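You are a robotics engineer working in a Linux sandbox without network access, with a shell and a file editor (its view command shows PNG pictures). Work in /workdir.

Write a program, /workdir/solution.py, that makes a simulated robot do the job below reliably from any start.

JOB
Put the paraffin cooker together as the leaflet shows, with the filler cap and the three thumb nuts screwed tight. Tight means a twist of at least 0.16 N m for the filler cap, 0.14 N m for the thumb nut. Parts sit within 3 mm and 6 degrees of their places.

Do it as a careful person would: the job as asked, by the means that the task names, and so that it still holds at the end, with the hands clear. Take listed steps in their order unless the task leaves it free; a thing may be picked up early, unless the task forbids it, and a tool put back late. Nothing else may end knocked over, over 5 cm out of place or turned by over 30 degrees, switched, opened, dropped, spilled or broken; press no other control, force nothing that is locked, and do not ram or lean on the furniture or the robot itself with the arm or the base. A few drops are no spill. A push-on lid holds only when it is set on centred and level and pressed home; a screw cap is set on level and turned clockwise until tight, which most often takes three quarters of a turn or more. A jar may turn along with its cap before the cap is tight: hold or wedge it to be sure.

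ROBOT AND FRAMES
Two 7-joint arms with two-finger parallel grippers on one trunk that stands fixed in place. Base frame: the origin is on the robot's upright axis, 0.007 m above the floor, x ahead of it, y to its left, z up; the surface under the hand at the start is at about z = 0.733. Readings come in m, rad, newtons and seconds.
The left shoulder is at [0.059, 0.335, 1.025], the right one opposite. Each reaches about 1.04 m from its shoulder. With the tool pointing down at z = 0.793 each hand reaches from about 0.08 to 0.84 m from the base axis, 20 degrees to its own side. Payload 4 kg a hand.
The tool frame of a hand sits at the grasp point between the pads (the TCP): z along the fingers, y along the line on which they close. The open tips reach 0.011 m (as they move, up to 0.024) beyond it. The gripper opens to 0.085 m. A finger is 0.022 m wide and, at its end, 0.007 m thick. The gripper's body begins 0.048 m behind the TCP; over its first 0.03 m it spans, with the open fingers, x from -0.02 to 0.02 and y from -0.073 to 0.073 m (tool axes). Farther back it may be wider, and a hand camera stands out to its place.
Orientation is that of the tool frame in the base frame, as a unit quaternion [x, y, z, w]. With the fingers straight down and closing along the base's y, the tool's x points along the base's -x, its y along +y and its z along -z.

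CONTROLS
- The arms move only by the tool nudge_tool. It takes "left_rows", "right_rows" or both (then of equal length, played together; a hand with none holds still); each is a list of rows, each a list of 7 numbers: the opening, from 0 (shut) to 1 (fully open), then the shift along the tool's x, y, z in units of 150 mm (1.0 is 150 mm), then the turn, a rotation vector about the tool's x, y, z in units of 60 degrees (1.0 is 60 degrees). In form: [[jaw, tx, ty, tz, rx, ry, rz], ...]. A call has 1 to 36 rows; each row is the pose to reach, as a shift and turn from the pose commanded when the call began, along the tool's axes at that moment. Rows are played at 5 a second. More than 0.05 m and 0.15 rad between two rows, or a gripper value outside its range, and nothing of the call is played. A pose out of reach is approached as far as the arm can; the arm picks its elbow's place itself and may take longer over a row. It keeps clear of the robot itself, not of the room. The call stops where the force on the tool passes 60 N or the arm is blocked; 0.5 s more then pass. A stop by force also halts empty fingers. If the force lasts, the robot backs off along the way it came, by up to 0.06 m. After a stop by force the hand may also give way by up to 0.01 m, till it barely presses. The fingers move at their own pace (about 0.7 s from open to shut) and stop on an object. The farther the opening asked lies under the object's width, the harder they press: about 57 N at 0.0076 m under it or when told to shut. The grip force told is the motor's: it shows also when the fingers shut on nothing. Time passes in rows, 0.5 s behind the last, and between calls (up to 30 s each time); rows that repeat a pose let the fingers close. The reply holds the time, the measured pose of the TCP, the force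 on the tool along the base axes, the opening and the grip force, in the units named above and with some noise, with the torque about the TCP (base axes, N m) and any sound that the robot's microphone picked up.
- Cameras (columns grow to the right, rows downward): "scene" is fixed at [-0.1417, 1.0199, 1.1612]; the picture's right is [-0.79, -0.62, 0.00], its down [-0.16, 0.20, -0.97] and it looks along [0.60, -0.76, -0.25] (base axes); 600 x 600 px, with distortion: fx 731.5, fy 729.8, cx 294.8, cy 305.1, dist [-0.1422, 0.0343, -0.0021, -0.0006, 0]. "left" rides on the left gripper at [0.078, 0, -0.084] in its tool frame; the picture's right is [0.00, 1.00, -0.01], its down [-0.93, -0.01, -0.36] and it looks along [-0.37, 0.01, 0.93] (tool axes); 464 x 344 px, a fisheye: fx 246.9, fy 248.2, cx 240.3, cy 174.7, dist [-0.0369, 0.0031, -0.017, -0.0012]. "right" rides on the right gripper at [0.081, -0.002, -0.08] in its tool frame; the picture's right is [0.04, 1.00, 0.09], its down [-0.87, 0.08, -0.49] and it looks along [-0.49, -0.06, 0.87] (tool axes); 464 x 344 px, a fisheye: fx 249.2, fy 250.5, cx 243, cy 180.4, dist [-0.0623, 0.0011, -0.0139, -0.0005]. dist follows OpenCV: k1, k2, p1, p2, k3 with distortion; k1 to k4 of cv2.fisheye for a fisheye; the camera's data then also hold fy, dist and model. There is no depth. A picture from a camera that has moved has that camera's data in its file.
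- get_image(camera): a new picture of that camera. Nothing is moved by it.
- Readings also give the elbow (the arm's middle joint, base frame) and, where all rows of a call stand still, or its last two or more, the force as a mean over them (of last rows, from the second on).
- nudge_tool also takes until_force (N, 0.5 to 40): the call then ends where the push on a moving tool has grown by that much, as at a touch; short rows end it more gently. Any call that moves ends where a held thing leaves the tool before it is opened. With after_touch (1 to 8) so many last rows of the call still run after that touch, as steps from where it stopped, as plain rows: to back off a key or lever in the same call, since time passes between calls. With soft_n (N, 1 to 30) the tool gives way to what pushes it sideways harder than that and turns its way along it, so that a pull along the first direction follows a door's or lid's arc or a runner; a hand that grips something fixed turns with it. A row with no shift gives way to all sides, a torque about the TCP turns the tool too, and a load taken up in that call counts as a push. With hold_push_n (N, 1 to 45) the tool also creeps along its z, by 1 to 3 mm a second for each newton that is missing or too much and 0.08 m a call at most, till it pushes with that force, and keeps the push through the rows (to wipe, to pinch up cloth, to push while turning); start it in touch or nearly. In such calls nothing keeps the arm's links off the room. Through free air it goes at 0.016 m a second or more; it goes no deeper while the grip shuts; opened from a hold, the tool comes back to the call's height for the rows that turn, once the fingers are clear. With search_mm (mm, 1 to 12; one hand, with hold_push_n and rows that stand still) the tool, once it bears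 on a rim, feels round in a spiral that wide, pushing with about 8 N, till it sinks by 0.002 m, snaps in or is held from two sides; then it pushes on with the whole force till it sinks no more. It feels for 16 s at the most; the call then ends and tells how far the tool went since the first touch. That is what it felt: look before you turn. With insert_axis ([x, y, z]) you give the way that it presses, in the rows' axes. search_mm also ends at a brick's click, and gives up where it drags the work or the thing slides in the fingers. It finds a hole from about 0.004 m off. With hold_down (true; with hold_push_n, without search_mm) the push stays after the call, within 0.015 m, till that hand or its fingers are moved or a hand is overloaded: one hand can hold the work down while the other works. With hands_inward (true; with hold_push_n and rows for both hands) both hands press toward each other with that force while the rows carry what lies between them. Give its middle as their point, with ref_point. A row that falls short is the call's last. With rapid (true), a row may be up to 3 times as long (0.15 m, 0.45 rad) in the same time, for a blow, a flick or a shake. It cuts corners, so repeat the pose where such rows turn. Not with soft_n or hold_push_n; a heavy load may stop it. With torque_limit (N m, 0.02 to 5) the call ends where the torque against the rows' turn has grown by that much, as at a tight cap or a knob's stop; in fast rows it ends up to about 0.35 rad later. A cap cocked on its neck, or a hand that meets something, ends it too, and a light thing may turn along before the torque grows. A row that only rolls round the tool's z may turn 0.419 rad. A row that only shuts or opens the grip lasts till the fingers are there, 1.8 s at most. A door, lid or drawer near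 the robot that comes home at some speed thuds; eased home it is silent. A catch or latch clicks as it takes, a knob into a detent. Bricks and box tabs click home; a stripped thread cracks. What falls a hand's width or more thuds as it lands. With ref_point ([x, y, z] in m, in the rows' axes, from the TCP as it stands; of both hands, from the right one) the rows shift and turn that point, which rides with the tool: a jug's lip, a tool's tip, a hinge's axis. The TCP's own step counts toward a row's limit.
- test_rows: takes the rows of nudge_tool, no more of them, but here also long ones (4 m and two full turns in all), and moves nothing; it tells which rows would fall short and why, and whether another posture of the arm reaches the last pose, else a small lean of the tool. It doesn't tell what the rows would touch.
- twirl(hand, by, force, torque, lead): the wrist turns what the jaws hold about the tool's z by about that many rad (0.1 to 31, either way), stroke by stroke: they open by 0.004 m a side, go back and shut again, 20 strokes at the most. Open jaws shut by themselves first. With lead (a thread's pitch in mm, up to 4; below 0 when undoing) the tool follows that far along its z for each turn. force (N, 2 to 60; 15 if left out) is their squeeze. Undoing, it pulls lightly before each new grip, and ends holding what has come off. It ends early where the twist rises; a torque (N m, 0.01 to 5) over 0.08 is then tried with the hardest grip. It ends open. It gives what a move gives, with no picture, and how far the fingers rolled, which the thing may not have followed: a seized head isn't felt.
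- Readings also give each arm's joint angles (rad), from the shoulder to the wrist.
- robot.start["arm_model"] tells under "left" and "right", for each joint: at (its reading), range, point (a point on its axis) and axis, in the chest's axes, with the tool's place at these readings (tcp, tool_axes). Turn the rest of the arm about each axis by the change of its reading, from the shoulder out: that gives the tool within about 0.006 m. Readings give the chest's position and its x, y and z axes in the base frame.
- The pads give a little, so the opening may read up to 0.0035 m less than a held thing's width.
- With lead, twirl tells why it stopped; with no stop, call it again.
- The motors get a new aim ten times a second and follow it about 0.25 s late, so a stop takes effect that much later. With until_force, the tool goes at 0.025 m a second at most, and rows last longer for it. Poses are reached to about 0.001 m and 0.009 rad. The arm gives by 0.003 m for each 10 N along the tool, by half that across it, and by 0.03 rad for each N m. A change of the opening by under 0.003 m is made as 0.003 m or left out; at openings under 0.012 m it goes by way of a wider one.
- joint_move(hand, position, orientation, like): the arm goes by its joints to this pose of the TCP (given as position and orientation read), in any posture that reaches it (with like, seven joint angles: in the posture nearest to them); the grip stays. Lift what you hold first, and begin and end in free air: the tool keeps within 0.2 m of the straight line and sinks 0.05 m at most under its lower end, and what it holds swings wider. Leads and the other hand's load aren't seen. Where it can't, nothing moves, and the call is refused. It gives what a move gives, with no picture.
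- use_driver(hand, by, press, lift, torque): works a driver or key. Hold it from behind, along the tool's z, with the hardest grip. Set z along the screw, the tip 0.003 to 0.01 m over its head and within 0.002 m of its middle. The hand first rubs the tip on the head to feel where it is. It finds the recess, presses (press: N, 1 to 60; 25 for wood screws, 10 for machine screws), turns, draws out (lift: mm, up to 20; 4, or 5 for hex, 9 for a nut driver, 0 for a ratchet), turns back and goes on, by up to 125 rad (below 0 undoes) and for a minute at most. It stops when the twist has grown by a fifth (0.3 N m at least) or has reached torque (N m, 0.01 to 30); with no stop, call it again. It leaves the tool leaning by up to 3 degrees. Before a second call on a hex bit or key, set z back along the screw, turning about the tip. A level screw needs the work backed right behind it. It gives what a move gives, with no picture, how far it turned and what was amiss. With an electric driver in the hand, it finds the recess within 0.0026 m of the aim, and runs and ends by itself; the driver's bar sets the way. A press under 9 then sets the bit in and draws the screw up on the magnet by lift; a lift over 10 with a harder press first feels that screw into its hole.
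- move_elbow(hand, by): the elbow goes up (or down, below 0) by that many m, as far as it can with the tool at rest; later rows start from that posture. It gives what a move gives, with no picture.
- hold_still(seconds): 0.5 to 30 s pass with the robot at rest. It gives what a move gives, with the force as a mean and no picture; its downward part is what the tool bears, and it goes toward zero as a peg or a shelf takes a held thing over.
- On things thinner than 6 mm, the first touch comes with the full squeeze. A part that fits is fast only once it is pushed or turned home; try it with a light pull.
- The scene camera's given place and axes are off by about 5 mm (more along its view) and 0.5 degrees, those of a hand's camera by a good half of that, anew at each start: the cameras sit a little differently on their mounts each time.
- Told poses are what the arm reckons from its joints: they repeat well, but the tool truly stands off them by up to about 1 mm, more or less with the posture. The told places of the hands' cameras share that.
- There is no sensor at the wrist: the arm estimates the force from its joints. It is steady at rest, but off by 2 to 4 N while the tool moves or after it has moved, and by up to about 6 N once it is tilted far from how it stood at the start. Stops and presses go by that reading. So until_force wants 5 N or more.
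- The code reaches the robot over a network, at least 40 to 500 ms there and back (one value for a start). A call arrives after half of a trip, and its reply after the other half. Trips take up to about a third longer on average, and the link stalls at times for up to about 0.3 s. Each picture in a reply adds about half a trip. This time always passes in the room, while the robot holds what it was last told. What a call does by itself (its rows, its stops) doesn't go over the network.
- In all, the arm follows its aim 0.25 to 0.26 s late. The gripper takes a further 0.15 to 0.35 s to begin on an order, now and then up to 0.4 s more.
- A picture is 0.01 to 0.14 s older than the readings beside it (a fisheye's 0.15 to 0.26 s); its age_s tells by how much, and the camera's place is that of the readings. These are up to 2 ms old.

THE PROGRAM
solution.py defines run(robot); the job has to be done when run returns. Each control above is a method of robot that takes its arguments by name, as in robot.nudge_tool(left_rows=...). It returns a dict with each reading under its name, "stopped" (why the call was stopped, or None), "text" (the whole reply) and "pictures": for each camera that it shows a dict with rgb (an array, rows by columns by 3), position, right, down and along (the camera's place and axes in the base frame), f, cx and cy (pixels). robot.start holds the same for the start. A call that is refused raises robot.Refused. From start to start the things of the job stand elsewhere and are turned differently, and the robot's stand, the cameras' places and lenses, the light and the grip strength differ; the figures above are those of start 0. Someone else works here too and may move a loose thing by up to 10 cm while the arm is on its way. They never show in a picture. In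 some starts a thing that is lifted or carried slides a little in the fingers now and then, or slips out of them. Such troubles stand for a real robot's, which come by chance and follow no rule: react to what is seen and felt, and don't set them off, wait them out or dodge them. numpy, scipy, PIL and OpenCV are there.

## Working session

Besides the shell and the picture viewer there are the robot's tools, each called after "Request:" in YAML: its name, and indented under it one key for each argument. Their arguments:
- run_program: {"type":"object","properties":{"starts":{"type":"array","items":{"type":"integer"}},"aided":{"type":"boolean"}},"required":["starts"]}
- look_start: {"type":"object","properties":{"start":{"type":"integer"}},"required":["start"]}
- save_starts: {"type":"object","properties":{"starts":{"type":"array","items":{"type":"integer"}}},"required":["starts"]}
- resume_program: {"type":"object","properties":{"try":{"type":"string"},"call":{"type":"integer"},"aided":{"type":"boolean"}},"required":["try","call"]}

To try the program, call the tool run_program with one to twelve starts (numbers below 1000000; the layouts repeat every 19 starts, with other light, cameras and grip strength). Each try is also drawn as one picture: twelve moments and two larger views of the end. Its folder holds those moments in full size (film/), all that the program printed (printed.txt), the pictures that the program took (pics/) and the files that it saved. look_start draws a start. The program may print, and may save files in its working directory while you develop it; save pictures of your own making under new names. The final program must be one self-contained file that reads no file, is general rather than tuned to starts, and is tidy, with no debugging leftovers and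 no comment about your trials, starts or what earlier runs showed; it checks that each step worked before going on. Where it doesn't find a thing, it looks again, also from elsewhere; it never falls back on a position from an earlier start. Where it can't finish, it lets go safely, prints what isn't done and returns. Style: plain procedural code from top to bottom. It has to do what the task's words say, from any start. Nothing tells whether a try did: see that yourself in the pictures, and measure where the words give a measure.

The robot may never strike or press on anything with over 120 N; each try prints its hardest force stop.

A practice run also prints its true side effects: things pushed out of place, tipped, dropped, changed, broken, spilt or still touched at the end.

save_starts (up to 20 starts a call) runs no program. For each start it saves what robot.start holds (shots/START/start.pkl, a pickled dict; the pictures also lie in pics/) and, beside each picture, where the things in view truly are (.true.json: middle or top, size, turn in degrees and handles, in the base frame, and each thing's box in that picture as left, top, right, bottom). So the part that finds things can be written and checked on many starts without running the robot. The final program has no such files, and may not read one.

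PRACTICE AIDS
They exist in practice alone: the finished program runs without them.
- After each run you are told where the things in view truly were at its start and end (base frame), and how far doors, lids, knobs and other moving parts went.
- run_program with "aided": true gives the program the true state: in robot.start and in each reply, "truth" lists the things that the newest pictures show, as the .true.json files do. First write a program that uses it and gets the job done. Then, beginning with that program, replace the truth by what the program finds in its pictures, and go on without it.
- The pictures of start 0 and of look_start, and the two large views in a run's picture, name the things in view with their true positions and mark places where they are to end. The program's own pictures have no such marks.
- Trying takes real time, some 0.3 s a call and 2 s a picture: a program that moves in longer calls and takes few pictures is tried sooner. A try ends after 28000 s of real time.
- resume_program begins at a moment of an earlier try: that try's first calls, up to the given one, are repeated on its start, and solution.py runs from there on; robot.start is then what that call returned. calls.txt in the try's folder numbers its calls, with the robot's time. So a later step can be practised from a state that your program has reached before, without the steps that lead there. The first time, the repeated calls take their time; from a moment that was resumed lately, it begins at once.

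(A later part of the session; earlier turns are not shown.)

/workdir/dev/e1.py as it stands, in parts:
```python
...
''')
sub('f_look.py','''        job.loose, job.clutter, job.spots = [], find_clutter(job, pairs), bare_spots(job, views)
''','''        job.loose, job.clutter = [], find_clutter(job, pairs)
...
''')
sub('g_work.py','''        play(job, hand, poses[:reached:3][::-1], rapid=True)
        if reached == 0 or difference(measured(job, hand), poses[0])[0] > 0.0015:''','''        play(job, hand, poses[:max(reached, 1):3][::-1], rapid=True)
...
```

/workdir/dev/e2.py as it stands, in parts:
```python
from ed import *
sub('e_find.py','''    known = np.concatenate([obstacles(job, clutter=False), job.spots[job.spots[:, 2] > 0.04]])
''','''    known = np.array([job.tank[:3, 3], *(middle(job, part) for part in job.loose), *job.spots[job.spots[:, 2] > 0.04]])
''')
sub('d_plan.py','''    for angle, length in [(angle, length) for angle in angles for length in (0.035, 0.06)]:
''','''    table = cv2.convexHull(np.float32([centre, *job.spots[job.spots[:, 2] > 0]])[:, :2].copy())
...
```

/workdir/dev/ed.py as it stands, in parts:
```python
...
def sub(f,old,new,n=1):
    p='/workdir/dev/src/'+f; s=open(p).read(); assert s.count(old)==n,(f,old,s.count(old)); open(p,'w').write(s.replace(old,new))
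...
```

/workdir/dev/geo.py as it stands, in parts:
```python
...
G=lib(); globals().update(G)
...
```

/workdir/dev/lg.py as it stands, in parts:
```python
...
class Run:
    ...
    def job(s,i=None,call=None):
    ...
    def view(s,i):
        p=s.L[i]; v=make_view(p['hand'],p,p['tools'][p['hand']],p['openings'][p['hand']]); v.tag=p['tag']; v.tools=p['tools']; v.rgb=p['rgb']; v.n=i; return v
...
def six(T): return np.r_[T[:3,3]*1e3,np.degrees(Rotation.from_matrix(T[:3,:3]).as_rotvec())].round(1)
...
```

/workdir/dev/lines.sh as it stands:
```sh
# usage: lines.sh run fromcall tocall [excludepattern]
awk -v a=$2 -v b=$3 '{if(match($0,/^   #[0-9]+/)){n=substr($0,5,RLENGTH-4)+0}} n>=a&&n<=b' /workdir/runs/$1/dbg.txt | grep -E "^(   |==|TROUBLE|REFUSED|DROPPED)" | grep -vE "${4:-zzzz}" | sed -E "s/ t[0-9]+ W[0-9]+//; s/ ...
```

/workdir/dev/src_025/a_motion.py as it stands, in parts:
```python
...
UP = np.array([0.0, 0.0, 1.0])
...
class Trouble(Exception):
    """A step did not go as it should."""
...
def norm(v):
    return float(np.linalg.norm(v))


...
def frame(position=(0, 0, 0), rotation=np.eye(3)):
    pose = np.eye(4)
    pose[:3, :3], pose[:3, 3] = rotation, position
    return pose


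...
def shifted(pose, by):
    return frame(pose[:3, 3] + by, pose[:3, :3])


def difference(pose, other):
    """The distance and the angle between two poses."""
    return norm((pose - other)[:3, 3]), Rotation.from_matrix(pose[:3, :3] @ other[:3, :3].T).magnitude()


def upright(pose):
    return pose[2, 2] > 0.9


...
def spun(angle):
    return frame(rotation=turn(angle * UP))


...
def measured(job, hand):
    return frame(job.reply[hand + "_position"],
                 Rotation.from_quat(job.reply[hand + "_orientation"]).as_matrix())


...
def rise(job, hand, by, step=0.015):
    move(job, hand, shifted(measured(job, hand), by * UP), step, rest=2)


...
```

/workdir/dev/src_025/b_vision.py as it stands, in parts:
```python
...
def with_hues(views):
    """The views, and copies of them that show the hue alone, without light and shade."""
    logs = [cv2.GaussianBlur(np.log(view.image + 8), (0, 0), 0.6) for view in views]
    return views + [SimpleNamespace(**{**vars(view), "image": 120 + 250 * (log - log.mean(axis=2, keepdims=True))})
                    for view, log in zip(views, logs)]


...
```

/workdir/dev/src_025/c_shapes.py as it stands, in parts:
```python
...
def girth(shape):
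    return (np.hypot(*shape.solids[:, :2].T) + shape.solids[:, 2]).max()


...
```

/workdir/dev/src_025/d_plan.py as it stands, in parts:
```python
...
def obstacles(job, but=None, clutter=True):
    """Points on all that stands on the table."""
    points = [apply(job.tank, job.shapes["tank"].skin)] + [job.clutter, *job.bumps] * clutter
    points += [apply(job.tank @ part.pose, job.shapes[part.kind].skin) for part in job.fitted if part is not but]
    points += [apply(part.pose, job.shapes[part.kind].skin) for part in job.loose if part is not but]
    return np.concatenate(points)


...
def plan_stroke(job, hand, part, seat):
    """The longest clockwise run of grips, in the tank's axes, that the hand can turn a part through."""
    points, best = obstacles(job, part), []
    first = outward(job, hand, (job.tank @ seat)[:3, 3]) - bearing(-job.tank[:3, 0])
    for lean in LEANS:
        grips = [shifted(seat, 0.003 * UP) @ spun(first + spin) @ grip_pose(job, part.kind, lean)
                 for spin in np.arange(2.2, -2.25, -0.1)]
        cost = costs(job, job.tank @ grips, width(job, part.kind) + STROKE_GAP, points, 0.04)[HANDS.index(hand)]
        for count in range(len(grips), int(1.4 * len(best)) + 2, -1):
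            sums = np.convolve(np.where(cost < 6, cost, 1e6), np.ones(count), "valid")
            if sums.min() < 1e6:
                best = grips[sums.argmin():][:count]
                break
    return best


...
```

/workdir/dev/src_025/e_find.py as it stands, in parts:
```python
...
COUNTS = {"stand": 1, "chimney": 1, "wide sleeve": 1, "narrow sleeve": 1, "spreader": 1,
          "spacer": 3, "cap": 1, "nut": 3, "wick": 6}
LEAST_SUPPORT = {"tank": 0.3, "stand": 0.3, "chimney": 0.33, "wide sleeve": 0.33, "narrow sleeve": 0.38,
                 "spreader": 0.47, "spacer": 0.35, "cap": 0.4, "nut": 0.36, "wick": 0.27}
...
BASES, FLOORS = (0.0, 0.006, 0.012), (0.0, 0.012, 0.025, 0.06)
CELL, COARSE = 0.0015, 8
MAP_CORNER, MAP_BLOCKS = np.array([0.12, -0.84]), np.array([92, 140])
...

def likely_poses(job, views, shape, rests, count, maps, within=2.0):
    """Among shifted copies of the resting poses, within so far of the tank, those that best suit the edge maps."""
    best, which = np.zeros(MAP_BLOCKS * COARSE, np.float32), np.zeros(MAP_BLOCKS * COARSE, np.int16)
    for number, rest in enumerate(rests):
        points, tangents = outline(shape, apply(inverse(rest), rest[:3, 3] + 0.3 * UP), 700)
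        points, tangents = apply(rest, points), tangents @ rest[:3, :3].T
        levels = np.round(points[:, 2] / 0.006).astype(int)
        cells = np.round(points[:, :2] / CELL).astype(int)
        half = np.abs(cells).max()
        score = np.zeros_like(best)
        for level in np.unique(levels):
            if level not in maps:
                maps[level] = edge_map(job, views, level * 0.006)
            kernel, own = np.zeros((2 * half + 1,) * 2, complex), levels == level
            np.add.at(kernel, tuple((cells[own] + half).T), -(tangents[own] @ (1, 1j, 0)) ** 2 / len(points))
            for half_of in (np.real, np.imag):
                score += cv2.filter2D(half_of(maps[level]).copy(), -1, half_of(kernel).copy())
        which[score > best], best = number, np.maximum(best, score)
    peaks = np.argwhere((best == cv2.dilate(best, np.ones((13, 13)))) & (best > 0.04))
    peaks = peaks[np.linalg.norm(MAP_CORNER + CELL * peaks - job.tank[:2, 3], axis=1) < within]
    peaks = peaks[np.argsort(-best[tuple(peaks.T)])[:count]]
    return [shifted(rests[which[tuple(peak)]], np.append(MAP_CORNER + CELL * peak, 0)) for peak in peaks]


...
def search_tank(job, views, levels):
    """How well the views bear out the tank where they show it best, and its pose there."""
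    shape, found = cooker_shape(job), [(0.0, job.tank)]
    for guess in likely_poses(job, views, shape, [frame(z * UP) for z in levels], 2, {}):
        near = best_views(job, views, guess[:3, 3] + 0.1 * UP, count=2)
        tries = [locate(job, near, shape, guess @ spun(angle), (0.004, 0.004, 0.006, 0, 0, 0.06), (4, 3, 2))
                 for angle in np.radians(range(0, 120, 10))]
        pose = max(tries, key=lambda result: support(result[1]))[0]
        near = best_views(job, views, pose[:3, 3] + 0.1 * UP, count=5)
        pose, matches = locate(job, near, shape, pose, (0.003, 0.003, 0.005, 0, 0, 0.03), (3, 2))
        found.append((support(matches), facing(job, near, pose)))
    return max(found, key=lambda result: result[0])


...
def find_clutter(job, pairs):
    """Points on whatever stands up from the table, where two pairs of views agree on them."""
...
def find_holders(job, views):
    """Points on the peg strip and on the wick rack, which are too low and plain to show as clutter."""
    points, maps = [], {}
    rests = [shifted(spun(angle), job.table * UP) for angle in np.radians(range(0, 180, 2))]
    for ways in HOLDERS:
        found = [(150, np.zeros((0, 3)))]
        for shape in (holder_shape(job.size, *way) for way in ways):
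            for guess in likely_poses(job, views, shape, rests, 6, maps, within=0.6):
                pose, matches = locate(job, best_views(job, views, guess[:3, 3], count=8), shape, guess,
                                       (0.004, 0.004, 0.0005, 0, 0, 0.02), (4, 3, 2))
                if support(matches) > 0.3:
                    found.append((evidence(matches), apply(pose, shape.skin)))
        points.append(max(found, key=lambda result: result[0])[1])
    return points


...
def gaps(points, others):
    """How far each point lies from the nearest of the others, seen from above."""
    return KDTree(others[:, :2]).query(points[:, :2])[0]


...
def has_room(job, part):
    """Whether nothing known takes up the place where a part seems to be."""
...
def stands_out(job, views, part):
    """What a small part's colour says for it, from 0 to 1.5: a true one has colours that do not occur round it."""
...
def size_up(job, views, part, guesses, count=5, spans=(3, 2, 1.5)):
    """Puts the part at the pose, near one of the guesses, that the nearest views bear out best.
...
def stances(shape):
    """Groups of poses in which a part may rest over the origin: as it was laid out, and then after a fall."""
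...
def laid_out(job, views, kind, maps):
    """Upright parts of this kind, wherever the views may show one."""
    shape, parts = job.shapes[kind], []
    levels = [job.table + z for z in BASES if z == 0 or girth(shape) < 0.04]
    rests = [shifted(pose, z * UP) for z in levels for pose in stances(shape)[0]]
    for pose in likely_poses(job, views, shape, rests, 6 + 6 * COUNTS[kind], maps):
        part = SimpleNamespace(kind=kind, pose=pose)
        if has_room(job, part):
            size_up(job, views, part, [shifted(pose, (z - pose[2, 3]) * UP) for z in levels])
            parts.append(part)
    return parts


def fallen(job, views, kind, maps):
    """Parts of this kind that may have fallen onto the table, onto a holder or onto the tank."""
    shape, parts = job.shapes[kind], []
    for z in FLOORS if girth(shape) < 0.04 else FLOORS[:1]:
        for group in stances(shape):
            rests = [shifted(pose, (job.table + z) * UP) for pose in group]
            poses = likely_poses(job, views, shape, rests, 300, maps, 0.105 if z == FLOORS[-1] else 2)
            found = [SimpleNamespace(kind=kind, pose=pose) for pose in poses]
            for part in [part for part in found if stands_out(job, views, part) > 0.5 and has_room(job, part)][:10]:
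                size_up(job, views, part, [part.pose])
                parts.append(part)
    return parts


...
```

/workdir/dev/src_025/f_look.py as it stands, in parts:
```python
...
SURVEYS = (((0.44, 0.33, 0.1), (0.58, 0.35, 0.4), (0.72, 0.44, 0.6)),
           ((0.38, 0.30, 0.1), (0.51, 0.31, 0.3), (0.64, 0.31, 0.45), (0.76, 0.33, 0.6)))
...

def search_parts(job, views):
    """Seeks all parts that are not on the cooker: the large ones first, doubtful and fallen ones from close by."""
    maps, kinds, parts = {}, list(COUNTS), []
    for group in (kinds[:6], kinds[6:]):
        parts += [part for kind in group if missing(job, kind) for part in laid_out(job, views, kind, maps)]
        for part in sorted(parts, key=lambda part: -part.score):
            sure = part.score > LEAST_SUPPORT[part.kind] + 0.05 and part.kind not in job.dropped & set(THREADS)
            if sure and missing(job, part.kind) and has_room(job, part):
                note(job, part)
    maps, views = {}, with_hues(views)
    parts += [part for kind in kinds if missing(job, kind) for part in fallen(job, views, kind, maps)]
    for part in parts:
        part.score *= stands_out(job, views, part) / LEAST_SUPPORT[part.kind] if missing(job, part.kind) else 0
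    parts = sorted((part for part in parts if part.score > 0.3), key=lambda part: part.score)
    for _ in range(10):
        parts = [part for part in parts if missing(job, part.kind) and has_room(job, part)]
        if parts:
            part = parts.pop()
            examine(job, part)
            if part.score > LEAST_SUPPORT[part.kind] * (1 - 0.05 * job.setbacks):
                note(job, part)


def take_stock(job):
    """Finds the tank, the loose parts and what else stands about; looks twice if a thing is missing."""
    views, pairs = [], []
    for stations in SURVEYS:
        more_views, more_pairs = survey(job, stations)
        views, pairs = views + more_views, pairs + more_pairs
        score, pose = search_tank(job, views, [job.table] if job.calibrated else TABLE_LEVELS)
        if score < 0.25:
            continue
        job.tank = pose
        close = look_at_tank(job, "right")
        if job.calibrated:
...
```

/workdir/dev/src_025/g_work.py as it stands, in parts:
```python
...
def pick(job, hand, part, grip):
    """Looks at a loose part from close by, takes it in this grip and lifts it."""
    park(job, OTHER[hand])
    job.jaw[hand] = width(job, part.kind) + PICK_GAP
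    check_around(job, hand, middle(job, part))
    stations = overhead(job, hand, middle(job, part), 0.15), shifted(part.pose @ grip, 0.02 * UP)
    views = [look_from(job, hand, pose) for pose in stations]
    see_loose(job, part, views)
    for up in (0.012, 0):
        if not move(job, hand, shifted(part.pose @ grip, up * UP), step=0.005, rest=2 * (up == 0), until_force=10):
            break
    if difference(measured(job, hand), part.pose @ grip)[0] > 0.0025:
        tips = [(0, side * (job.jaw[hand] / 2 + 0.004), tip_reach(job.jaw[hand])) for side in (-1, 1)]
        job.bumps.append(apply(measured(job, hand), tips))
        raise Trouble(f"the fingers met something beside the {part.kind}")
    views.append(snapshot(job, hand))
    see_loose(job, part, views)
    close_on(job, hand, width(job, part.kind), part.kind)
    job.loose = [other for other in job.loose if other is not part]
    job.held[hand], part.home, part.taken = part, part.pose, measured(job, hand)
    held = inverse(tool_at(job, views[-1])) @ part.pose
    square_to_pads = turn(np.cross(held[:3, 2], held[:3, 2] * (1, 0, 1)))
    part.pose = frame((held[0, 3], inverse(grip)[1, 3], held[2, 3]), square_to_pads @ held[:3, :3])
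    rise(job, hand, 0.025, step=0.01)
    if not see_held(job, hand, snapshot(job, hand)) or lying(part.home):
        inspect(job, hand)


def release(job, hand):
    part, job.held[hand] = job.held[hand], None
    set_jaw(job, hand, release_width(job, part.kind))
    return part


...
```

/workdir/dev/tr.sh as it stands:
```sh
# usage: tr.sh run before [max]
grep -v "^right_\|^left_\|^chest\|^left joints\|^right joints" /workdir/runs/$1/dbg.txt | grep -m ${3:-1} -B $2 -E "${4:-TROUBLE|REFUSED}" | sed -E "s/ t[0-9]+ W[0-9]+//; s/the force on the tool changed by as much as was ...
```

View /workdir/v/a.png

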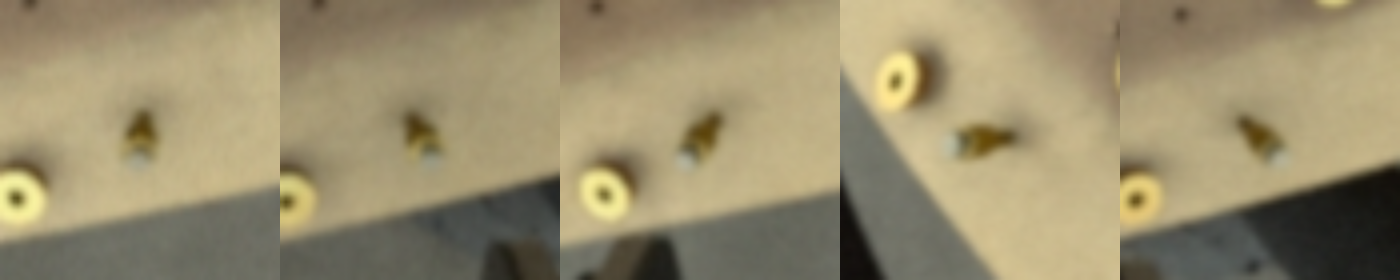

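```bash
cd /workdir/runs; grep -H "EXAMINED" 01[7-9]_*/dbg.txt 02*/dbg.txt | sed -E 's#/dbg.txt: +EXAMINED##; s/\[[^]]*\] ([0-9.]+ ->)/\1/; s/  +/ /g' | awk '{k=$2; s=$NF; a[k]=a[k]" "s} END{for(k in a){n=split(a[k],v," "); printf "%s:",k; for(i=1;i<=n;i++)for(j=i+1;j<=n;j++) if(v[j]+0<v[i]+0){t=v[i];v[i]=v[j];v[j]=t}; for(i=1;i<=n;i++) printf " %s",v[i]; print ""}}'; cd /workdir/dev; sh tr.sh 025_start137 6 1 "met something on"; sh tr.sh 025_start140 7 1 "did not close"; sh tr.sh 024_start130 5 1 "did not close";  sh tr.sh 025_start148 5 1 "met something beside"
```

```text
wick: 0.00 0.00 0.00 0.00 0.00 0.00 0.00 0.00 0.00 0.00 0.00 0.00 0.00 0.00 0.00 0.01 0.02 0.03 0.03 0.04 0.04 0.04 0.04 0.05 0.05 0.05 0.05 0.05 0.05 0.05 0.09 0.10 0.11 0.12 0.12 0.12 0.12 0.13 0.13 0.13 0.13 0.13 0.13 0.13 0.14 0.14 0.14 0.15 0.16 0.16 0.16 0.16 0.16 0.16 0.16 0.17 0.17 0.17 0.17 0.17 0.17 0.18 0.18 0.18 0.18 0.18 0.18 0.18 0.18 0.18 0.19 0.19 0.19 0.19 0.19 0.19 0.19 0.19 0.19 0.19 0.19 0.19 0.20 0.20 0.20 0.20 0.20 0.20 0.20 0.20 0.20 0.20 0.20 0.20 0.20 0.20 0.20 0.21 0.21 0.21 0.21 0.21 0.21 0.21 0.21 0.21 0.21 0.21 0.21 0.21 0.21 0.21 0.21 0.21 0.21 0.21 0.21 0.21 0.21 0.21 0.21 0.21 0.21 0.21 0.21 0.21 0.21 0.21 0.21 0.21 0.21 0.21 0.21 0.21 0.22 0.22 0.22 0.22 0.22 0.22 0.22 0.22 0.22 0.22 0.22 0.23 0.23 0.23 0.23 0.23 0.24 0.24 0.24 0.25 0.25 0.25 0.26 0.26 0.26 0.27 0.27 0.27 0.28 0.28 0.29 0.29 0.29 0.30 0.30 0.31 0.31 0.31 0.32 0.32 0.32 0.32 0.33 0.33 0.33 0.33 0.34 0.34 0.34 0.36 0.36 0.36 0.38 0.38 0.39 0.40 0.42 0.42 0.44 0.45 0.45 0.45 0.45 0.45 0.46 0.46 0.47 0.48 0.49 0.50 0.51 0.51 0.51 0.52 0.52 0.52 0.52 0.54 0.54 0.58 0.59 0.59 0.60 0.61 0.62 0.62 0.63 0.65
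stand: 0.07 0.07 0.07 0.08 0.08 0.08 0.08 0.08 0.08 0.08 0.08 0.08 0.09 0.09 0.09 0.09 0.09 0.09 0.09 0.09 0.09 0.09 0.09 0.09 0.09 0.09 0.09 0.09 0.09 0.09 0.09 0.09 0.09 0.09 0.24 0.24 0.24 0.24 0.24 0.24 0.24 0.24 0.25 0.25 0.25 0.25 0.25 0.25 0.26
spacer: 0.00 0.00 0.00 0.00 0.00 0.00 0.00 0.33 0.34 0.36 0.39 0.39 0.39 0.40 0.40 0.40 0.40 0.40 0.40 0.40 0.41 0.41 0.41 0.42 0.42 0.43 0.43 0.56 0.58 0.59 0.60 0.60 0.61 0.61 0.61 0.62 0.63 0.64 0.64 0.66
chimney: 0.39 0.39 0.39
cap: 0.46 0.57 0.59 0.61 0.68 0.69 0.71 0.71 0.73 0.73 0.74 0.74 0.74 0.74 0.76 0.78 0.80 0.86 0.87 0.89 0.90 0.90 0.92 0.93 0.97 1.00 1.03
nut: 0.00 0.00 0.00 0.00 0.00 0.00 0.00 0.00 0.00 0.00 0.00 0.00 0.00 0.00 0.00 0.00 0.00 0.00 0.00 0.00 0.00 0.00 0.00 0.00 0.00 0.00 0.00 0.00 0.00 0.00 0.00 0.18 0.19 0.25 0.27 0.27 0.27 0.27 0.28 0.30 0.31 0.32 0.32 0.32 0.33 0.34 0.35 0.36 0.37 0.37 0.37 0.38 0.39 0.39 0.41 0.41 0.42 0.42 0.44 0.44 0.46 0.47 0.47 0.49 0.51 0.51 0.51 0.52 0.52 0.52 0.52 0.52 0.53 0.54 0.55 0.55 0.55 0.56 0.57 0.57 0.57 0.58 0.59 0.60 0.60 0.60 0.61 0.61 0.61 0.62 0.62 0.62 0.63 0.63 0.63 0.64 0.64 0.64 0.65 0.65 0.65 0.65 0.66 0.66 0.67 0.67 0.67 0.67 0.70 0.72 0.75 0.76 0.76 0.76 0.77 0.78 0.80 0.81 0.81 0.81 0.82 0.82 0.82 0.82 0.83 0.83 0.84 0.85 0.86 0.90 0.90 0.90 0.93 0.95 0.96
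wide: 0.03 0.04 0.38 0.41
 #131 travel/reach_cooker l p [0.7564,0.2114,0.9238] F [-1.1,4.7,2.8] Tz 0.03 w 0.0195 e [ 0. 0.3 -0.5] 
 see_tank tank [54] [0.1 -0.1 0 0 0 -0.8] 0.51 [0.51] [857]
 #133 reach_cooker/screw l p [0.7738,0.1957,0.9246] F [-1.4,6.6,1.7] Tz 0.1 w 0.0195 e [-3.9 4.2 0.5] {'left hand out of reach,approached as far as the arm can': 'row 5 (row 5: joint 4 at its end (1 is at the shoulder); short by 0.005 m and 0.052 rad)'}
 see_tank tank [55] [0.0 0 -0.1 0 0 0] 0.71 [0.71] [857]
 #135 reach_cooker/screw l p [0.7736,0.1862,0.919] F [-1.7,6.1,0.9] Tz 0.17 w 0.0195 e [-20.6 59.8 30.1] SHORT {'left hand out of reach,approached as far as the arm can': 'row 3 (row 3: joint 4 at its end (1 is at the shoulder); short by 0.005 m and 0.017 rad)
.0595
TROUBLE in screw the fingers met something on the cooker
 #992 screw/persist l p [0.7893,-0.0381,0.9202] F [0.6,-0.1,0.3] Tz -0.07 w 0.032 e [0.2 0.1 0.5] 
 #993 set_jaw/close_on l p [0.789,-0.0382,0.9207] F [-3.2,0.2,3.2] Tz 0.0 w 0.0208 e [-0.3 -0.1 0.5] 
 #994 screw/persist l p [0.7886,-0.0405,0.9264] F [0.3,0.5,0.4] Tz -0.13 w 0.0 e [ -5.6 -12.2 6.7] SHORT {'stopped': 'row 1 (left hand): the held thing left the tool
 #995 set_jaw/screw l p [0.7888,-0.0404,0.9265] F [1.2,-1.1,0.7] Tz -0.03 w 0.032 e [0.2 0.1 0.1] 
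 #996 screw/persist l p [0.7892,-0.0384,0.9206] F [1.7,-0.2,0.7] Tz -0.1 w 0.032 e [ 0.1 -0.2 0.9] 
 #997 set_jaw/close_on l p [0.7876,-0.0429,0.9247] F [-2.7,-2.6,5.1] Tz -0.08 w 0.0 e [-1.6 -4.5 4.1] SHORT 
rip_force: 72.4
TROUBLE in screw the fingers did not close on the nut
 #880 set_jaw/close_on r p [0.7204,-0.0455,0.9375] F [-3.4,-0.7,1.4] Tz 0.0 w 0.0224 e [-0.3 0. 0.3] 
 #881 screw/persist r p [0.7191,-0.0437,0.9414] F [-3.1,0.1,4.2] Tz -0.17 w 0.0 e [ 1.9 -5.4 3.9] SHORT {'stopped': 'row 2 (right hand): the held thing left the tool
 #882 set_jaw/screw r p [0.7196,-0.0446,0.9416] F [-3.0,0.3,3.5] Tz -0.07 w 0.034 e [ 0.5 -0.9 0.2] 
 #883 screw/persist r p [0.7199,-0.0449,0.9377] F [-1.4,-1.0,2.3] Tz 0.03 w 0.034 e [-0.6 0.7 0.2] 
 #884 set_jaw/close_on r p [0.7196,-0.0454,0.9404] F [-3.9,-0.2,5.8] Tz -0.22 w 0.0 e [-0.3 -0.5 2.7] 
TROUBLE in screw the fingers did not close on the nut
 #95 travel/look_from r p [0.6718,-0.3353,0.8703] F [-0.8,1.9,-0.6] Tz 0.04 w 0.0423 e [ 0.4 -0.8 -0.9] 
 #97 travel/look_from r p [0.738,-0.3341,0.825] F [-2.4,2.6,0.4] Tz -0.03 w 0.0423 e [0.1 0.3 0.3] 
 see_loose cap [43,44] [-0.2 -0.6 0.3 0 0 0] 0.53 [0.55,0.49] [40,74]
 #99 pick/fit_part r p [0.7378,-0.3349,0.7806] F [-0.2,3.7,-1.0] Tz 0.05 w 0.042 e [0. 0.1 0.2] 
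 #100 pick/fit_part r p [0.7398,-0.3349,0.7783] F [0.0,3.1,0.0] Tz 0.01 w 0.0423 e [2. 0.1 9.9] SHORT {'stopped': 'row 4 (right hand): FORCE
TROUBLE in pick the fingers met something beside the cap
```

```bash
cd /workdir/dev; sh lines.sh 025_start140 950 1003 "set_jaw/screw|see_tank" | cut -c1-175; echo; sh lines.sh 024_start130 872 884 "set_jaw/screw|see_tank" | cut -c1-175
```

```text
 #950 screw/persist l p [0.7891,-0.038,0.9198] F [1.6,-0.4,0.4] w 0.0324 e [-0. 0.2 0.1] 
 #951 set_jaw/close_on l p [0.7891,-0.0383,0.9189] F [1.9,-0.9,0.8] w 0.0224 e [ 0. -0.3 -0.9] 
 #952 screw/persist l p [0.7934,-0.0283,0.9183] F [0.0,-0.4,-2.1] w 0.0224 e [-0.8 0. -1.4] 
 #954 screw/persist l p [0.7892,-0.0372,0.9199] F [1.7,-0.2,-0.1] w 0.0316 e [0.1 1. 0.2] 
 #955 set_jaw/close_on l p [0.7888,-0.0376,0.9194] F [0.9,0.2,-0.6] w 0.0208 e [-0.4 -0.4 -0.5] 
 #956 screw/persist l p [0.7941,-0.0288,0.919] F [-0.3,0.4,-1.9] w 0.0208 e [-0.1 -0.5 -0.7] 
 #958 screw/persist l p [0.789,-0.0373,0.9191] F [1.4,-1.0,-0.1] w 0.0324 e [-0.1 0.9 -0.6] 
 #959 set_jaw/close_on l p [0.7887,-0.0376,0.9192] F [1.3,-1.7,1.1] w 0.0224 e [-0.3 -0.3 0.1] 
 #960 screw/persist l p [0.7934,-0.0285,0.9185] F [-2.1,-0.9,-0.7] w 0.0224 e [-0.8 -0.2 -1.2] 
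 #962 screw/persist l p [0.7897,-0.0373,0.9201] F [1.7,-0.2,-0.4] w 0.0316 e [0.6 0.9 0.4] 
 #963 set_jaw/close_on l p [0.7889,-0.038,0.9199] F [-0.2,0.0,-0.4] w 0.0208 e [-0.8 -0.7 -0.2] 
 #964 screw/persist l p [0.7939,-0.0291,0.9191] F [-0.6,-1.4,-0.4] w 0.0208 e [-0.3 -0.8 -0.6] 
 #966 screw/persist l p [0.7898,-0.0379,0.9209] F [0.1,0.2,0.6] w 0.0324 e [0.7 0.3 1.2] 
 #967 set_jaw/close_on l p [0.7894,-0.0384,0.9202] F [0.7,-0.8,0.9] w 0.0224 e [-0.4 -0.5 -0.7] 
 #968 screw/persist l p [0.7934,-0.0289,0.9193] F [-1.4,-1.5,1.4] w 0.0224 e [-0.8 -0.6 -0.4] 
 #970 screw/persist l p [0.7897,-0.0381,0.9206] F [0.9,-0.5,1.1] w 0.0316 e [0.6 0.1 0.9] 
 #971 set_jaw/close_on l p [0.7896,-0.0379,0.9192] F [1.0,0.5,1.4] w 0.0208 e [-0.1 0.2 -1.4] 
 #972 screw/persist l p [0.7934,-0.0288,0.9188] F [-2.0,0.0,1.1] w 0.0208 e [-0.8 -0.5 -0.9] 
 #974 screw/persist l p [0.7897,-0.0383,0.9197] F [0.5,-1.0,-0.5] w 0.0324 e [ 0.6 -0.1 0. ] 
 #975 set_jaw/close_on l p [0.7897,-0.0374,0.9198] F [2.1,0.6,0.7] w 0.0224 e [0. 0.9 0.1] 
 #976 screw/persist l p [0.7939,-0.0285,0.9193] F [-0.4,-0.1,1.6] w 0.0208 e [-0.3 -0.2 -0.4] 
 #978 screw/persist l p [0.789,-0.0384,0.9202] F [1.1,-1.1,0.7] w 0.0324 e [-0.1 -0.2 0.5] 
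 #979 set_jaw/close_on l p [0.7887,-0.0386,0.9195] F [0.6,0.7,0.9] w 0.0224 e [-0.3 -0.2 -0.7] 
 #980 screw/persist l p [0.7951,-0.0268,0.9222] F [0.2,-1.1,1.9] w 0.0 e [0.9 1.5 2.5] SHORT {'stopped': 'row 4 (left hand): the held thing left the tool
 #982 screw/persist l p [0.7896,-0.0388,0.923] F [1.0,-1.2,1.4] w 0.032 e [ 0.5 -0.6 3.3] 
 #983 screw/persist l p [0.7888,-0.0402,0.9212] F [0.4,-3.6,4.0] w 0.032 e [-0.3 -2. 1.5] 
 #984 set_jaw/close_on l p [0.7871,-0.0415,0.9173] F [-1.4,-4.6,2.8] w 0.0212 e [-1.7 -1.3 -3.9] 
 #985 screw/persist l p [0.7882,-0.0366,0.9168] F [0.0,1.3,2.0] w 0.0208 e [-6. -8.3 -2.9] SHORT {'stopped': 'row 2 (left hand): the torque grew by the amount asked
 #987 screw/persist l p [0.79,-0.0377,0.9202] F [1.6,0.3,1.2] w 0.0324 e [0.9 0.5 0.5] 
 #988 set_jaw/close_on l p [0.7898,-0.0379,0.92] F [-0.6,1.7,0.4] w 0.0216 e [-0.2 -0.2 -0.2] 
 #989 screw/persist l p [0.7884,-0.036,0.9207] F [-2.4,-0.7,0.9] w 0.0208 e [-5.8 -7.7 1. ] SHORT {'stopped': 'row 2 (left hand): the torque grew by the amount asked
 #991 screw/persist l p [0.7907,-0.0376,0.9191] F [0.6,-0.8,-0.3] w 0.032 e [ 1.6 0.6 -0.6] 
 #992 screw/persist l p [0.7893,-0.0381,0.9202] F [0.6,-0.1,0.3] w 0.032 e [0.2 0.1 0.5] 
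 #993 set_jaw/close_on l p [0.789,-0.0382,0.9207] F [-3.2,0.2,3.2] w 0.0208 e [-0.3 -0.1 0.5] 
 #994 screw/persist l p [0.7886,-0.0405,0.9264] F [0.3,0.5,0.4] w 0.0 e [ -5.6 -12.2 6.7] SHORT {'stopped': 'row 1 (left hand): the held thing left the tool
 #996 screw/persist l p [0.7892,-0.0384,0.9206] F [1.7,-0.2,0.7] w 0.032 e [ 0.1 -0.2 0.9] 
 #997 set_jaw/close_on l p [0.7876,-0.0429,0.9247] F [-2.7,-2.6,5.1] w 0.0 e [-1.6 -4.5 4.1] SHORT 
TROUBLE in screw the fingers did not close on the nut
== let_go 997 235
 #998 set_jaw/let_go l p [0.7874,-0.043,0.9247] F [1.0,-0.5,0.6] w 0.01 e [-0.2 -0.1 0. ] 
 #999 set_jaw/let_go r p [0.6793,-0.1307,0.8352] F [1.6,-3.2,0.9] w 0.024 e [-0.5 0.1 -0.2] 
 #1000 let_go/persist r p [0.6496,-0.1915,0.8548] F [2.6,-0.9,2.4] w 0.024 e [-0.3 -0.1 0.9] 
 #1001 rise/swing l p [0.7886,-0.0381,1.0561] F [2.1,-0.2,0.8] w 0.01 e [ 1.2 4.8 -18.4] SHORT {'left': 'row 4 (row 4: joint 4 at its end; short by 0.013 m and 0.0 rad)'}
 #1002 swing/park l p [0.2997,0.6201,1.0802] F [0.9,0.0,1.6] w 0.01 [-0.878,0.155,0.005,1.578,0.002,1.403,0.033] 
 #1003 rise/swing r p [0.649,-0.1911,1.0743] F [1.9,-0.1,-0.2] w 0.024 e [-1. 0.3 -0.2] 
REFUSED joint_move it found no way there; nothing moved ['swing','park','withdraw','let_go','persist','assemble','run']
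 #1003 swing/park r p [0.649,-0.1911,1.0743] F [1.9,-0.1,-0.2] w 0.024 [-0.866,0.892,-1.045,1.665,-0.871,0.665,1.979] NOSWING 

 #872 set_jaw/close_on r p [0.72,-0.0449,0.9373] F [-1.2,1.2,0.7] w 0.0219 e [ 0.2 -0.1 0.3] 
 #873 screw/persist r p [0.7163,-0.0384,0.9371] F [-1.3,-0.1,2.5] w 0.0219 e [-0.9 -0.1 -0.4] SHORT {'stopped': 'row 6 (right hand): the torque grew by the amount asked
 #875 screw/persist r p [0.7203,-0.0466,0.937] F [-2.6,0.8,2.1] w 0.0337 e [-0.2 -1. -0.5] 
 #876 set_jaw/close_on r p [0.7199,-0.0462,0.938] F [-4.6,-0.1,2.8] w 0.0224 e [-0.4 0.4 1. ] 
 #877 screw/persist r p [0.7174,-0.0411,0.9381] F [-4.2,3.3,2.2] w 0.0219 e [ 0.2 -2.8 0.6] SHORT {'stopped': 'row 4 (right hand): the torque grew by the amount asked
 #879 screw/persist r p [0.7207,-0.0455,0.9372] F [-4.0,-0.6,1.3] w 0.0337 e [ 0.2 0.1 -0.3] 
 #880 set_jaw/close_on r p [0.7204,-0.0455,0.9375] F [-3.4,-0.7,1.4] w 0.0224 e [-0.3 0. 0.3] 
 #881 screw/persist r p [0.7191,-0.0437,0.9414] F [-3.1,0.1,4.2] w 0.0 e [ 1.9 -5.4 3.9] SHORT {'stopped': 'row 2 (right hand): the held thing left the tool
 #883 screw/persist r p [0.7199,-0.0449,0.9377] F [-1.4,-1.0,2.3] w 0.034 e [-0.6 0.7 0.2] 
 #884 set_jaw/close_on r p [0.7196,-0.0454,0.9404] F [-3.9,-0.2,5.8] w 0.0 e [-0.3 -0.5 2.7] 
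TROUBLE in screw the fingers did not close on the nut
== let_go 884 290
```

```bash
cd /workdir/dev; cat > q7.py <<'E'
from lg import *
import time
R=Run('025_start151'); job=R.job(call=sorted(R.ex['states'])[1])
views=[R.view(i) for i in range(42)]
P=np.array([0.299,0.367,job.table]); G0=np.array([0.303,0.3645,job.table])
job.loose=[p for p in job.loose if p.kind!='wick']
for spans in [(3,2,1.5),(4,3,2,1.5),(5,4,3,2,1.5)]:
  for vs in (views,with_hues(views)):
    part=NS(kind='wick',pose=frame(G0))
    size_up(job,vs,part,[frame(G0+z*UP) for z in BASES],5,spans); print(spans,part.score,six(part.pose),stands_out(job,vs,part))
t=time.time()
ps=laid_out(job,views,'wick',{}); print(time.time()-t)
for p in sorted(ps,key=lambda p:-p.score)[:14]: print('%.2f'%p.score,six(p.pose)[:3],'%.2f'%stands_out(job,views,p))
E
python q7.py; ls *.py | tr '\n' ' '
```

```text
(3, 2, 1.5) 0.33077858161930507 [299.4 366.2 744.6  -0.    0.   -0. ] 1.0862068965517242
(3, 2, 1.5) 0.2512861668961289 [299.9 366.5 744.1  -0.   -0.    0. ] 1.1280991735537191
(4, 3, 2, 1.5) 0.3292508346892071 [299.3 366.3 744.4  -0.    0.   -0. ] 1.0862068965517242
(4, 3, 2, 1.5) 0.26300047875615606 [299.5 366.2 744.4  -0.    0.    0. ] 1.0805084745762712
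(5, 4, 3, 2, 1.5) 0.3348579677509908 [299.4 366.3 744.5  -0.    0.   -0. ] 1.075221238938053
(5, 4, 3, 2, 1.5) 0.2628814166545772 [299.5 366.2 744.4  -0.    0.    0. ] 1.0805084745762712
1.779918909072876
0.47 [ 740.8 -150.5  743.6] 1.07
0.45 [ 540.7 -290.   743.9] 0.96
0.44 [639.1 -81.3 747.8] 1.23
0.43 [ 600.5 -195.   743.9] 1.07
0.33 [299.4 366.2 744.6] 1.09
0.22 [465.8 -93.4 742.6] 0.62
0.19 [ 485.8 -126.2  742.6] 0.59
0.18 [427.2 -32.7 743.1] 0.68
0.17 [446.4 -63.  742.9] 0.66
0.16 [732.4 642.8 755. ] 0.14
0.16 [407.6   0.4 742.2] 0.56
0.14 [725.5 481.1 754.9] 0.00
0.13 [388.7  31.4 742.7] 0.60
0.12 [346.2 452.7 754.8] 0.00
base0.py cam.py d1.py d2.py d3.py d4.py d5.py d6.py d7.py dv.py e1.py e2.py e3.py ed.py g1.py g2.py g3.py geo.py h1.py lg.py logger.py logger_old.py mk.py mont.py p1.py p2.py p3.py q1.py q10.py q11.py q12.py q13.py q14.py q15.py q16.py q17.py q2.py q3.py q4.py q5.py q6.py q7.py q8.py q9.py s1.py s2.py s3.py s4.py s5.py s6.py s7.py s8.py s9.py state.py t.py t2.py t_drop.py t_flip.py t_full.py t_nonut.py t_res.py x1.py x2.py x3.py x4.py x5.py x6.py 
```

```bash
cd /workdir/dev; cat > q7.py <<'E'
from lg import *
import time
R=Run('025_start151'); job=R.job(call=sorted(R.ex['states'])[1])
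print([(i,R.L[i]['tag']) for i in range(34,44)])
views=[R.view(i) for i in range(42)]
P=np.array([0.299,0.367,job.table]); G0=np.array([0.303,0.3645,job.table])
pairs=[(views[6*r+i],views[6*r+i+1]) for r in range(6) for i in range(5)]
job.loose, job.clutter = [], find_clutter(job, pairs)
job.clutter = job.clutter[gaps(job.clutter, obstacles(job, clutter=False)) > 0.02]
def ex(job,part): print('examine',part.kind,six(part.pose),part.score); part.score=0
G['examine']=ex
lo=G['laid_out']
def lo2(job,views,kind,maps):
    r=lo(job,views,kind,maps)
    if kind=='wick':
        for p in sorted(r,key=lambda p:-p.score)[:8]: print('%.2f'%p.score,six(p.pose)[:3])
        print(has_room(job,NS(kind='wick',pose=frame(G0))),has_room(job,NS(kind='wick',pose=frame(P))))
        print(job.clutter[gaps(job.clutter,P[None])<0.025])
    return r
G['laid_out']=lo2
search_parts(job,views)
E
python q7.py
```

```text
[(34, 'look_from/survey/take_stock'), (35, 'look_from/survey/take_stock'), (36, 'look_from/look_at_tank/take_stock'), (37, 'look_from/look_at_tank/take_stock'), (38, 'look_from/look_at_tank/take_stock'), (39, 'look_from/look_at_tank/take_stock'), (40, 'look_from/look_at_tank/take_stock'), (41, 'look_from/look_at_tank/take_stock'), (42, 'look_from/examine/search_parts'), (43, 'look_from/examine/search_parts')]
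0.47 [ 740.8 -150.5  743.6]
0.45 [ 540.7 -290.   743.9]
0.44 [639.1 -81.3 747.8]
0.43 [ 600.5 -195.   743.9]
0.33 [299.4 366.2 744.6]
0.22 [465.8 -93.4 742.6]
0.19 [ 485.8 -126.2  742.6]
0.19 [374.7 344.6 754. ]
True True
[[0.288  0.36   0.7669]
 [0.288  0.368  0.7669]
 [0.288  0.376  0.7669]
 [0.296  0.352  0.7669]
 [0.296  0.36   0.7669]
 [0.296  0.36   0.7749]
 [0.296  0.368  0.7669]
 [0.296  0.368  0.7749]
 [0.296  0.376  0.7669]
 [0.296  0.376  0.7749]
 [0.304  0.36   0.7669]
 [0.304  0.368  0.7669]
 [0.304  0.368  0.7749]
 [0.304  0.376  0.7669]
 [0.304  0.376  0.7749]]
examine wick [ 544.4 -165.   743.4    0.     0.     0. ] 1.4442127316002191
examine wick [ 545.2 -165.4  754.1    0.    -0.    -0. ] 0.8934921276450807
examine wick [ 836.2 -717.9  760.7   -7.7   89.8    7.6] 0.7892089611504974
examine wick [ 898.9 -712.4  749.   121.8   11.  -122. ] 0.7681483433657781
examine wick [ 839.4 -723.8  749.5   -7.9   89.6    7.9] 0.7648720360964295
examine wick [ 893.6 -706.9  760.5  121.7   11.5 -121.6] 0.7615018718446133
examine wick [ 833.9 -715.2  774.   -15.1   89.    15.1] 0.628485720512763
examine wick [446.4 -62.9 742.8  -0.   -0.   -0. ] 0.6274448603331709
examine wick [ 485.8 -126.6  742.1    0.    -0.    -0. ] 0.5355208562032161
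examine wick [466.  -93.6 742.9  -0.   -0.   -0. ] 0.5252077655948554
```

```bash
cd /workdir/dev; cat > e3.py <<'E'
from ed import *
sub('e_find.py','def likely_poses(job, views, shape, rests, count, maps, within=2.0):','def likely_poses(job, views, shape, rests, count, maps, within=WORK_AREA):')
sub('e_find.py','CELL, COARSE = 0.0015, 8','CELL, COARSE, WORK_AREA = 0.0015, 8, 0.7')
sub('e_find.py','[frame(z * UP) for z in levels], 2, {})','[frame(z * UP) for z in levels], 2, {}, np.inf)')
sub('e_find.py','0.105 if z == FLOORS[-1] else 2)','0.105 if z == FLOORS[-1] else WORK_AREA)')
sub('e_find.py','shape, rests, 6, maps, within=0.6)','shape, rests, 6, maps, 0.6)')
sub('f_look.py','def search_parts(job, views):','def search_parts(job, views, strictness):')
sub('f_look.py','if part.score > LEAST_SUPPORT[part.kind] * (1 - 0.05 * job.setbacks):','if part.score > strictness * LEAST_SUPPORT[part.kind]:')
sub('f_look.py','    for stations in SURVEYS:','    for stations, strictness in zip(SURVEYS, (1.25, 1 - 0.05 * job.setbacks)):')
sub('f_look.py','        search_parts(job, views)','        search_parts(job, views, strictness)')
sub('d_plan.py','grips = [shifted(seat, 0.003 * UP) @ spun(first + spin)','grips = [shifted(seat, 0.0015 * UP) @ spun(first + spin)')
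sub('g_work.py','''    rise(job, hand, 0.025, step=0.01)
''','''    rise(job, hand, 0.025, step=0.01)
    if difference(measured(job, hand), part.taken)[0] < 0.005:
        raise Trouble(f"the {release(job, hand).kind} does not come up")
''')
E
python e3.py
cat > q8.py <<'E'
from lg import *
import glob,os,gc,sys
for d in sorted(glob.glob('/workdir/runs/02[145]_*'))[int(sys.argv[1])::2]:
    if not os.path.exists(d+'/log.pkl'): continue
    R=Run(os.path.basename(d)); job=R.job(call=sorted(R.ex['states'])[1])
    views=[R.view(i) for i in range(42)]; del R; gc.collect()
    true=[(p.kind,p.pose) for p in job.loose if upright(p.pose)]
    if d.endswith('151'): true.append(('wick',frame((0.299,0.367,job.table))))
    maps={}; out=[]
    for kind in COUNTS:
        shape=job.shapes[kind]
        levels = [job.table + z for z in BASES if z == 0 or girth(shape) < 0.04]
        rests = [shifted(pose, z * UP) for z in levels for pose in stances(shape)[0]]
        ps=likely_poses(job,views,shape,rests,400,maps)
        ranks=[next((i for i,p in enumerate(ps) if norm((p-t)[:2,3])<0.006),999) for k,t in true if k==kind]
        out.append('%s %d'%(kind[:4],max(ranks,default=-1)))
    print(d[-8:],*out,'far %.2f'%max(norm((t-job.tank)[:2,3]) for k,t in true),flush=True)
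E
(python q8.py 0 > /tmp/a0.txt & python q8.py 1 > /tmp/a1.txt; wait); cat /tmp/a0.txt /tmp/a1.txt
```

```text
start117 stan 0 chim 0 wide 0 narr 0 spre 0 spac 2 cap 0 nut 2 wick 15 far 0.57
start119 stan 0 chim 0 wide 0 narr 0 spre 0 spac 2 cap 0 nut 2 wick 6 far 0.45
start123 stan 0 chim 0 wide 0 narr 0 spre 0 spac 7 cap 0 nut 2 wick 999 far 0.54
start125 stan 0 chim 0 wide 0 narr 0 spre 0 spac 2 cap 0 nut 2 wick 11 far 0.48
start127 stan 0 chim 0 wide 0 narr 0 spre 0 spac 2 cap 0 nut 2 wick 14 far 0.47
start114 stan 0 chim 0 wide 0 narr 0 spre 0 spac 2 cap 0 nut 2 wick 6 far 0.45
start118 stan 0 chim 0 wide 0 narr 0 spre 0 spac 2 cap 1 nut 2 wick 12 far 0.47
start121 stan 0 chim 0 wide 0 narr 0 spre 0 spac 2 cap 0 nut 2 wick 5 far 0.53
start124 stan 0 chim 0 wide 0 narr 0 spre 0 spac 2 cap 0 nut 2 wick 11 far 0.51
start129 stan 0 chim 0 wide 0 narr 0 spre 0 spac 2 cap 1 nut 3 wick 6 far 0.50
start131 stan 0 chim 0 wide 0 narr 0 spre 0 spac 2 cap 0 nut 2 wick 9 far 0.55
start135 stan 0 chim 0 wide 0 narr 0 spre 0 spac 2 cap 0 nut 2 wick 25 far 0.44
start139 stan 0 chim 0 wide 0 narr 0 spre 0 spac 2 cap 0 nut 2 wick 5 far 0.47
start141 stan 0 chim 0 wide 0 narr 0 spre 0 spac 2 cap 0 nut 2 wick 9 far 0.49
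start145 stan 0 chim 0 wide 0 narr 0 spre 0 spac 2 cap 0 nut 4 wick 8 far 0.51
start149 stan 0 chim 0 wide 0 narr 0 spre 0 spac 2 cap 1 nut 2 wick 9 far 0.44
start151 stan 0 chim 0 wide 0 narr 0 spre 0 spac 2 cap 0 nut 2 wick 44 far 0.47
start115 stan 0 chim 0 wide 0 narr 0 spre 0 spac 2 cap 0 nut 2 wick 14 far 0.50
start132 stan 0 chim 0 wide 0 narr 0 spre 0 spac 2 cap 1 nut 2 wick 7 far 0.47
start116 stan 0 chim 0 wide 0 narr 0 spre 0 spac 2 cap 0 nut 2 wick 12 far 0.44
start120 stan 0 chim 0 wide 0 narr 0 spre 0 spac 2 cap 0 nut 2 wick 5 far 0.47
start122 stan 0 chim 0 wide 0 narr 0 spre 0 spac 2 cap 0 nut 2 wick 9 far 0.49
start126 stan 0 chim 0 wide 1 narr 0 spre 0 spac 2 cap 0 nut 2 wick 6 far 0.51
start130 stan 0 chim 0 wide 0 narr 0 spre 0 spac 2 cap 0 nut 2 wick 5 far 0.43
start133 stan 0 chim 0 wide 0 narr 0 spre 0 spac 2 cap 0 nut 2 wick 8 far 0.45
start137 stan 0 chim 0 wide 0 narr 0 spre 0 spac 2 cap 0 nut 2 wick 6 far 0.47
start140 stan 0 chim 0 wide 0 narr 0 spre 0 spac 2 cap 0 nut 2 wick 11 far 0.53
start143 stan 0 chim 0 wide 0 narr 0 spre 0 spac 2 cap 0 nut 2 wick 15 far 0.51
start148 stan 0 chim 0 wide 0 narr 0 spre 0 spac 2 cap 2 nut 2 wick 6 far 0.50
start150 stan 0 chim 0 wide 0 narr 0 spre 0 spac 2 cap 0 nut 2 wick 19 far 0.55
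```

```bash
cd /workdir/dev; python - <<'E'
from ed import *
sub('e_find.py','6 + 6 * COUNTS[kind]','10 + 2 * COUNTS[kind] ** 2')
E
cp -r src src_026; sh mk.sh t_full.py; python q7.py | tail -12
```

```text
[(34, 'look_from/survey/take_stock'), (35, 'look_from/survey/take_stock'), (36, 'look_from/look_at_tank/take_stock'), (37, 'look_from/look_at_tank/take_stock'), (38, 'look_from/look_at_tank/take_stock'), (39, 'look_from/look_at_tank/take_stock'), (40, 'look_from/look_at_tank/take_stock'), (41, 'look_from/look_at_tank/take_stock'), (42, 'look_from/examine/search_parts'), (43, 'look_from/examine/search_parts')]
Traceback (most recent call last):
  File "/workdir/dev/q7.py", line 21, in <module>
    search_parts(job,views)
    ~~~~~~~~~~~~^^^^^^^^^^^
TypeError: search_parts() missing 1 required positional argument: 'strictness'
```

```bash
cd /workdir/dev; sed -i 's/search_parts(job,views)/search_parts(job,views,1.25); print(search_tank(job,views,TABLE_LEVELS)[0],[(k,missing(job,k)) for k in COUNTS])/' q7.py; python q7.py | grep -v "^ \[" | tail -12
```

```text
[(34, 'look_from/survey/take_stock'), (35, 'look_from/survey/take_stock'), (36, 'look_from/look_at_tank/take_stock'), (37, 'look_from/look_at_tank/take_stock'), (38, 'look_from/look_at_tank/take_stock'), (39, 'look_from/look_at_tank/take_stock'), (40, 'look_from/look_at_tank/take_stock'), (41, 'look_from/look_at_tank/take_stock'), (42, 'look_from/examine/search_parts'), (43, 'look_from/examine/search_parts')]
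0.47 [ 740.8 -150.5  743.6]
0.45 [ 540.7 -290.   743.9]
0.44 [639.1 -81.3 747.8]
0.43 [ 600.5 -195.   743.9]
0.40 [ 544.5 -165.4  743.7]
0.33 [299.4 366.2 744.6]
0.22 [465.8 -93.4 742.6]
0.19 [ 485.8 -126.2  742.6]
True True
[[0.288  0.36   0.7669]
0.7597508707233116 [('stand', 0), ('chimney', 0), ('wide sleeve', 0), ('narrow sleeve', 0), ('spreader', 0), ('spacer', 0), ('cap', 0), ('nut', 0), ('wick', 0)]
```

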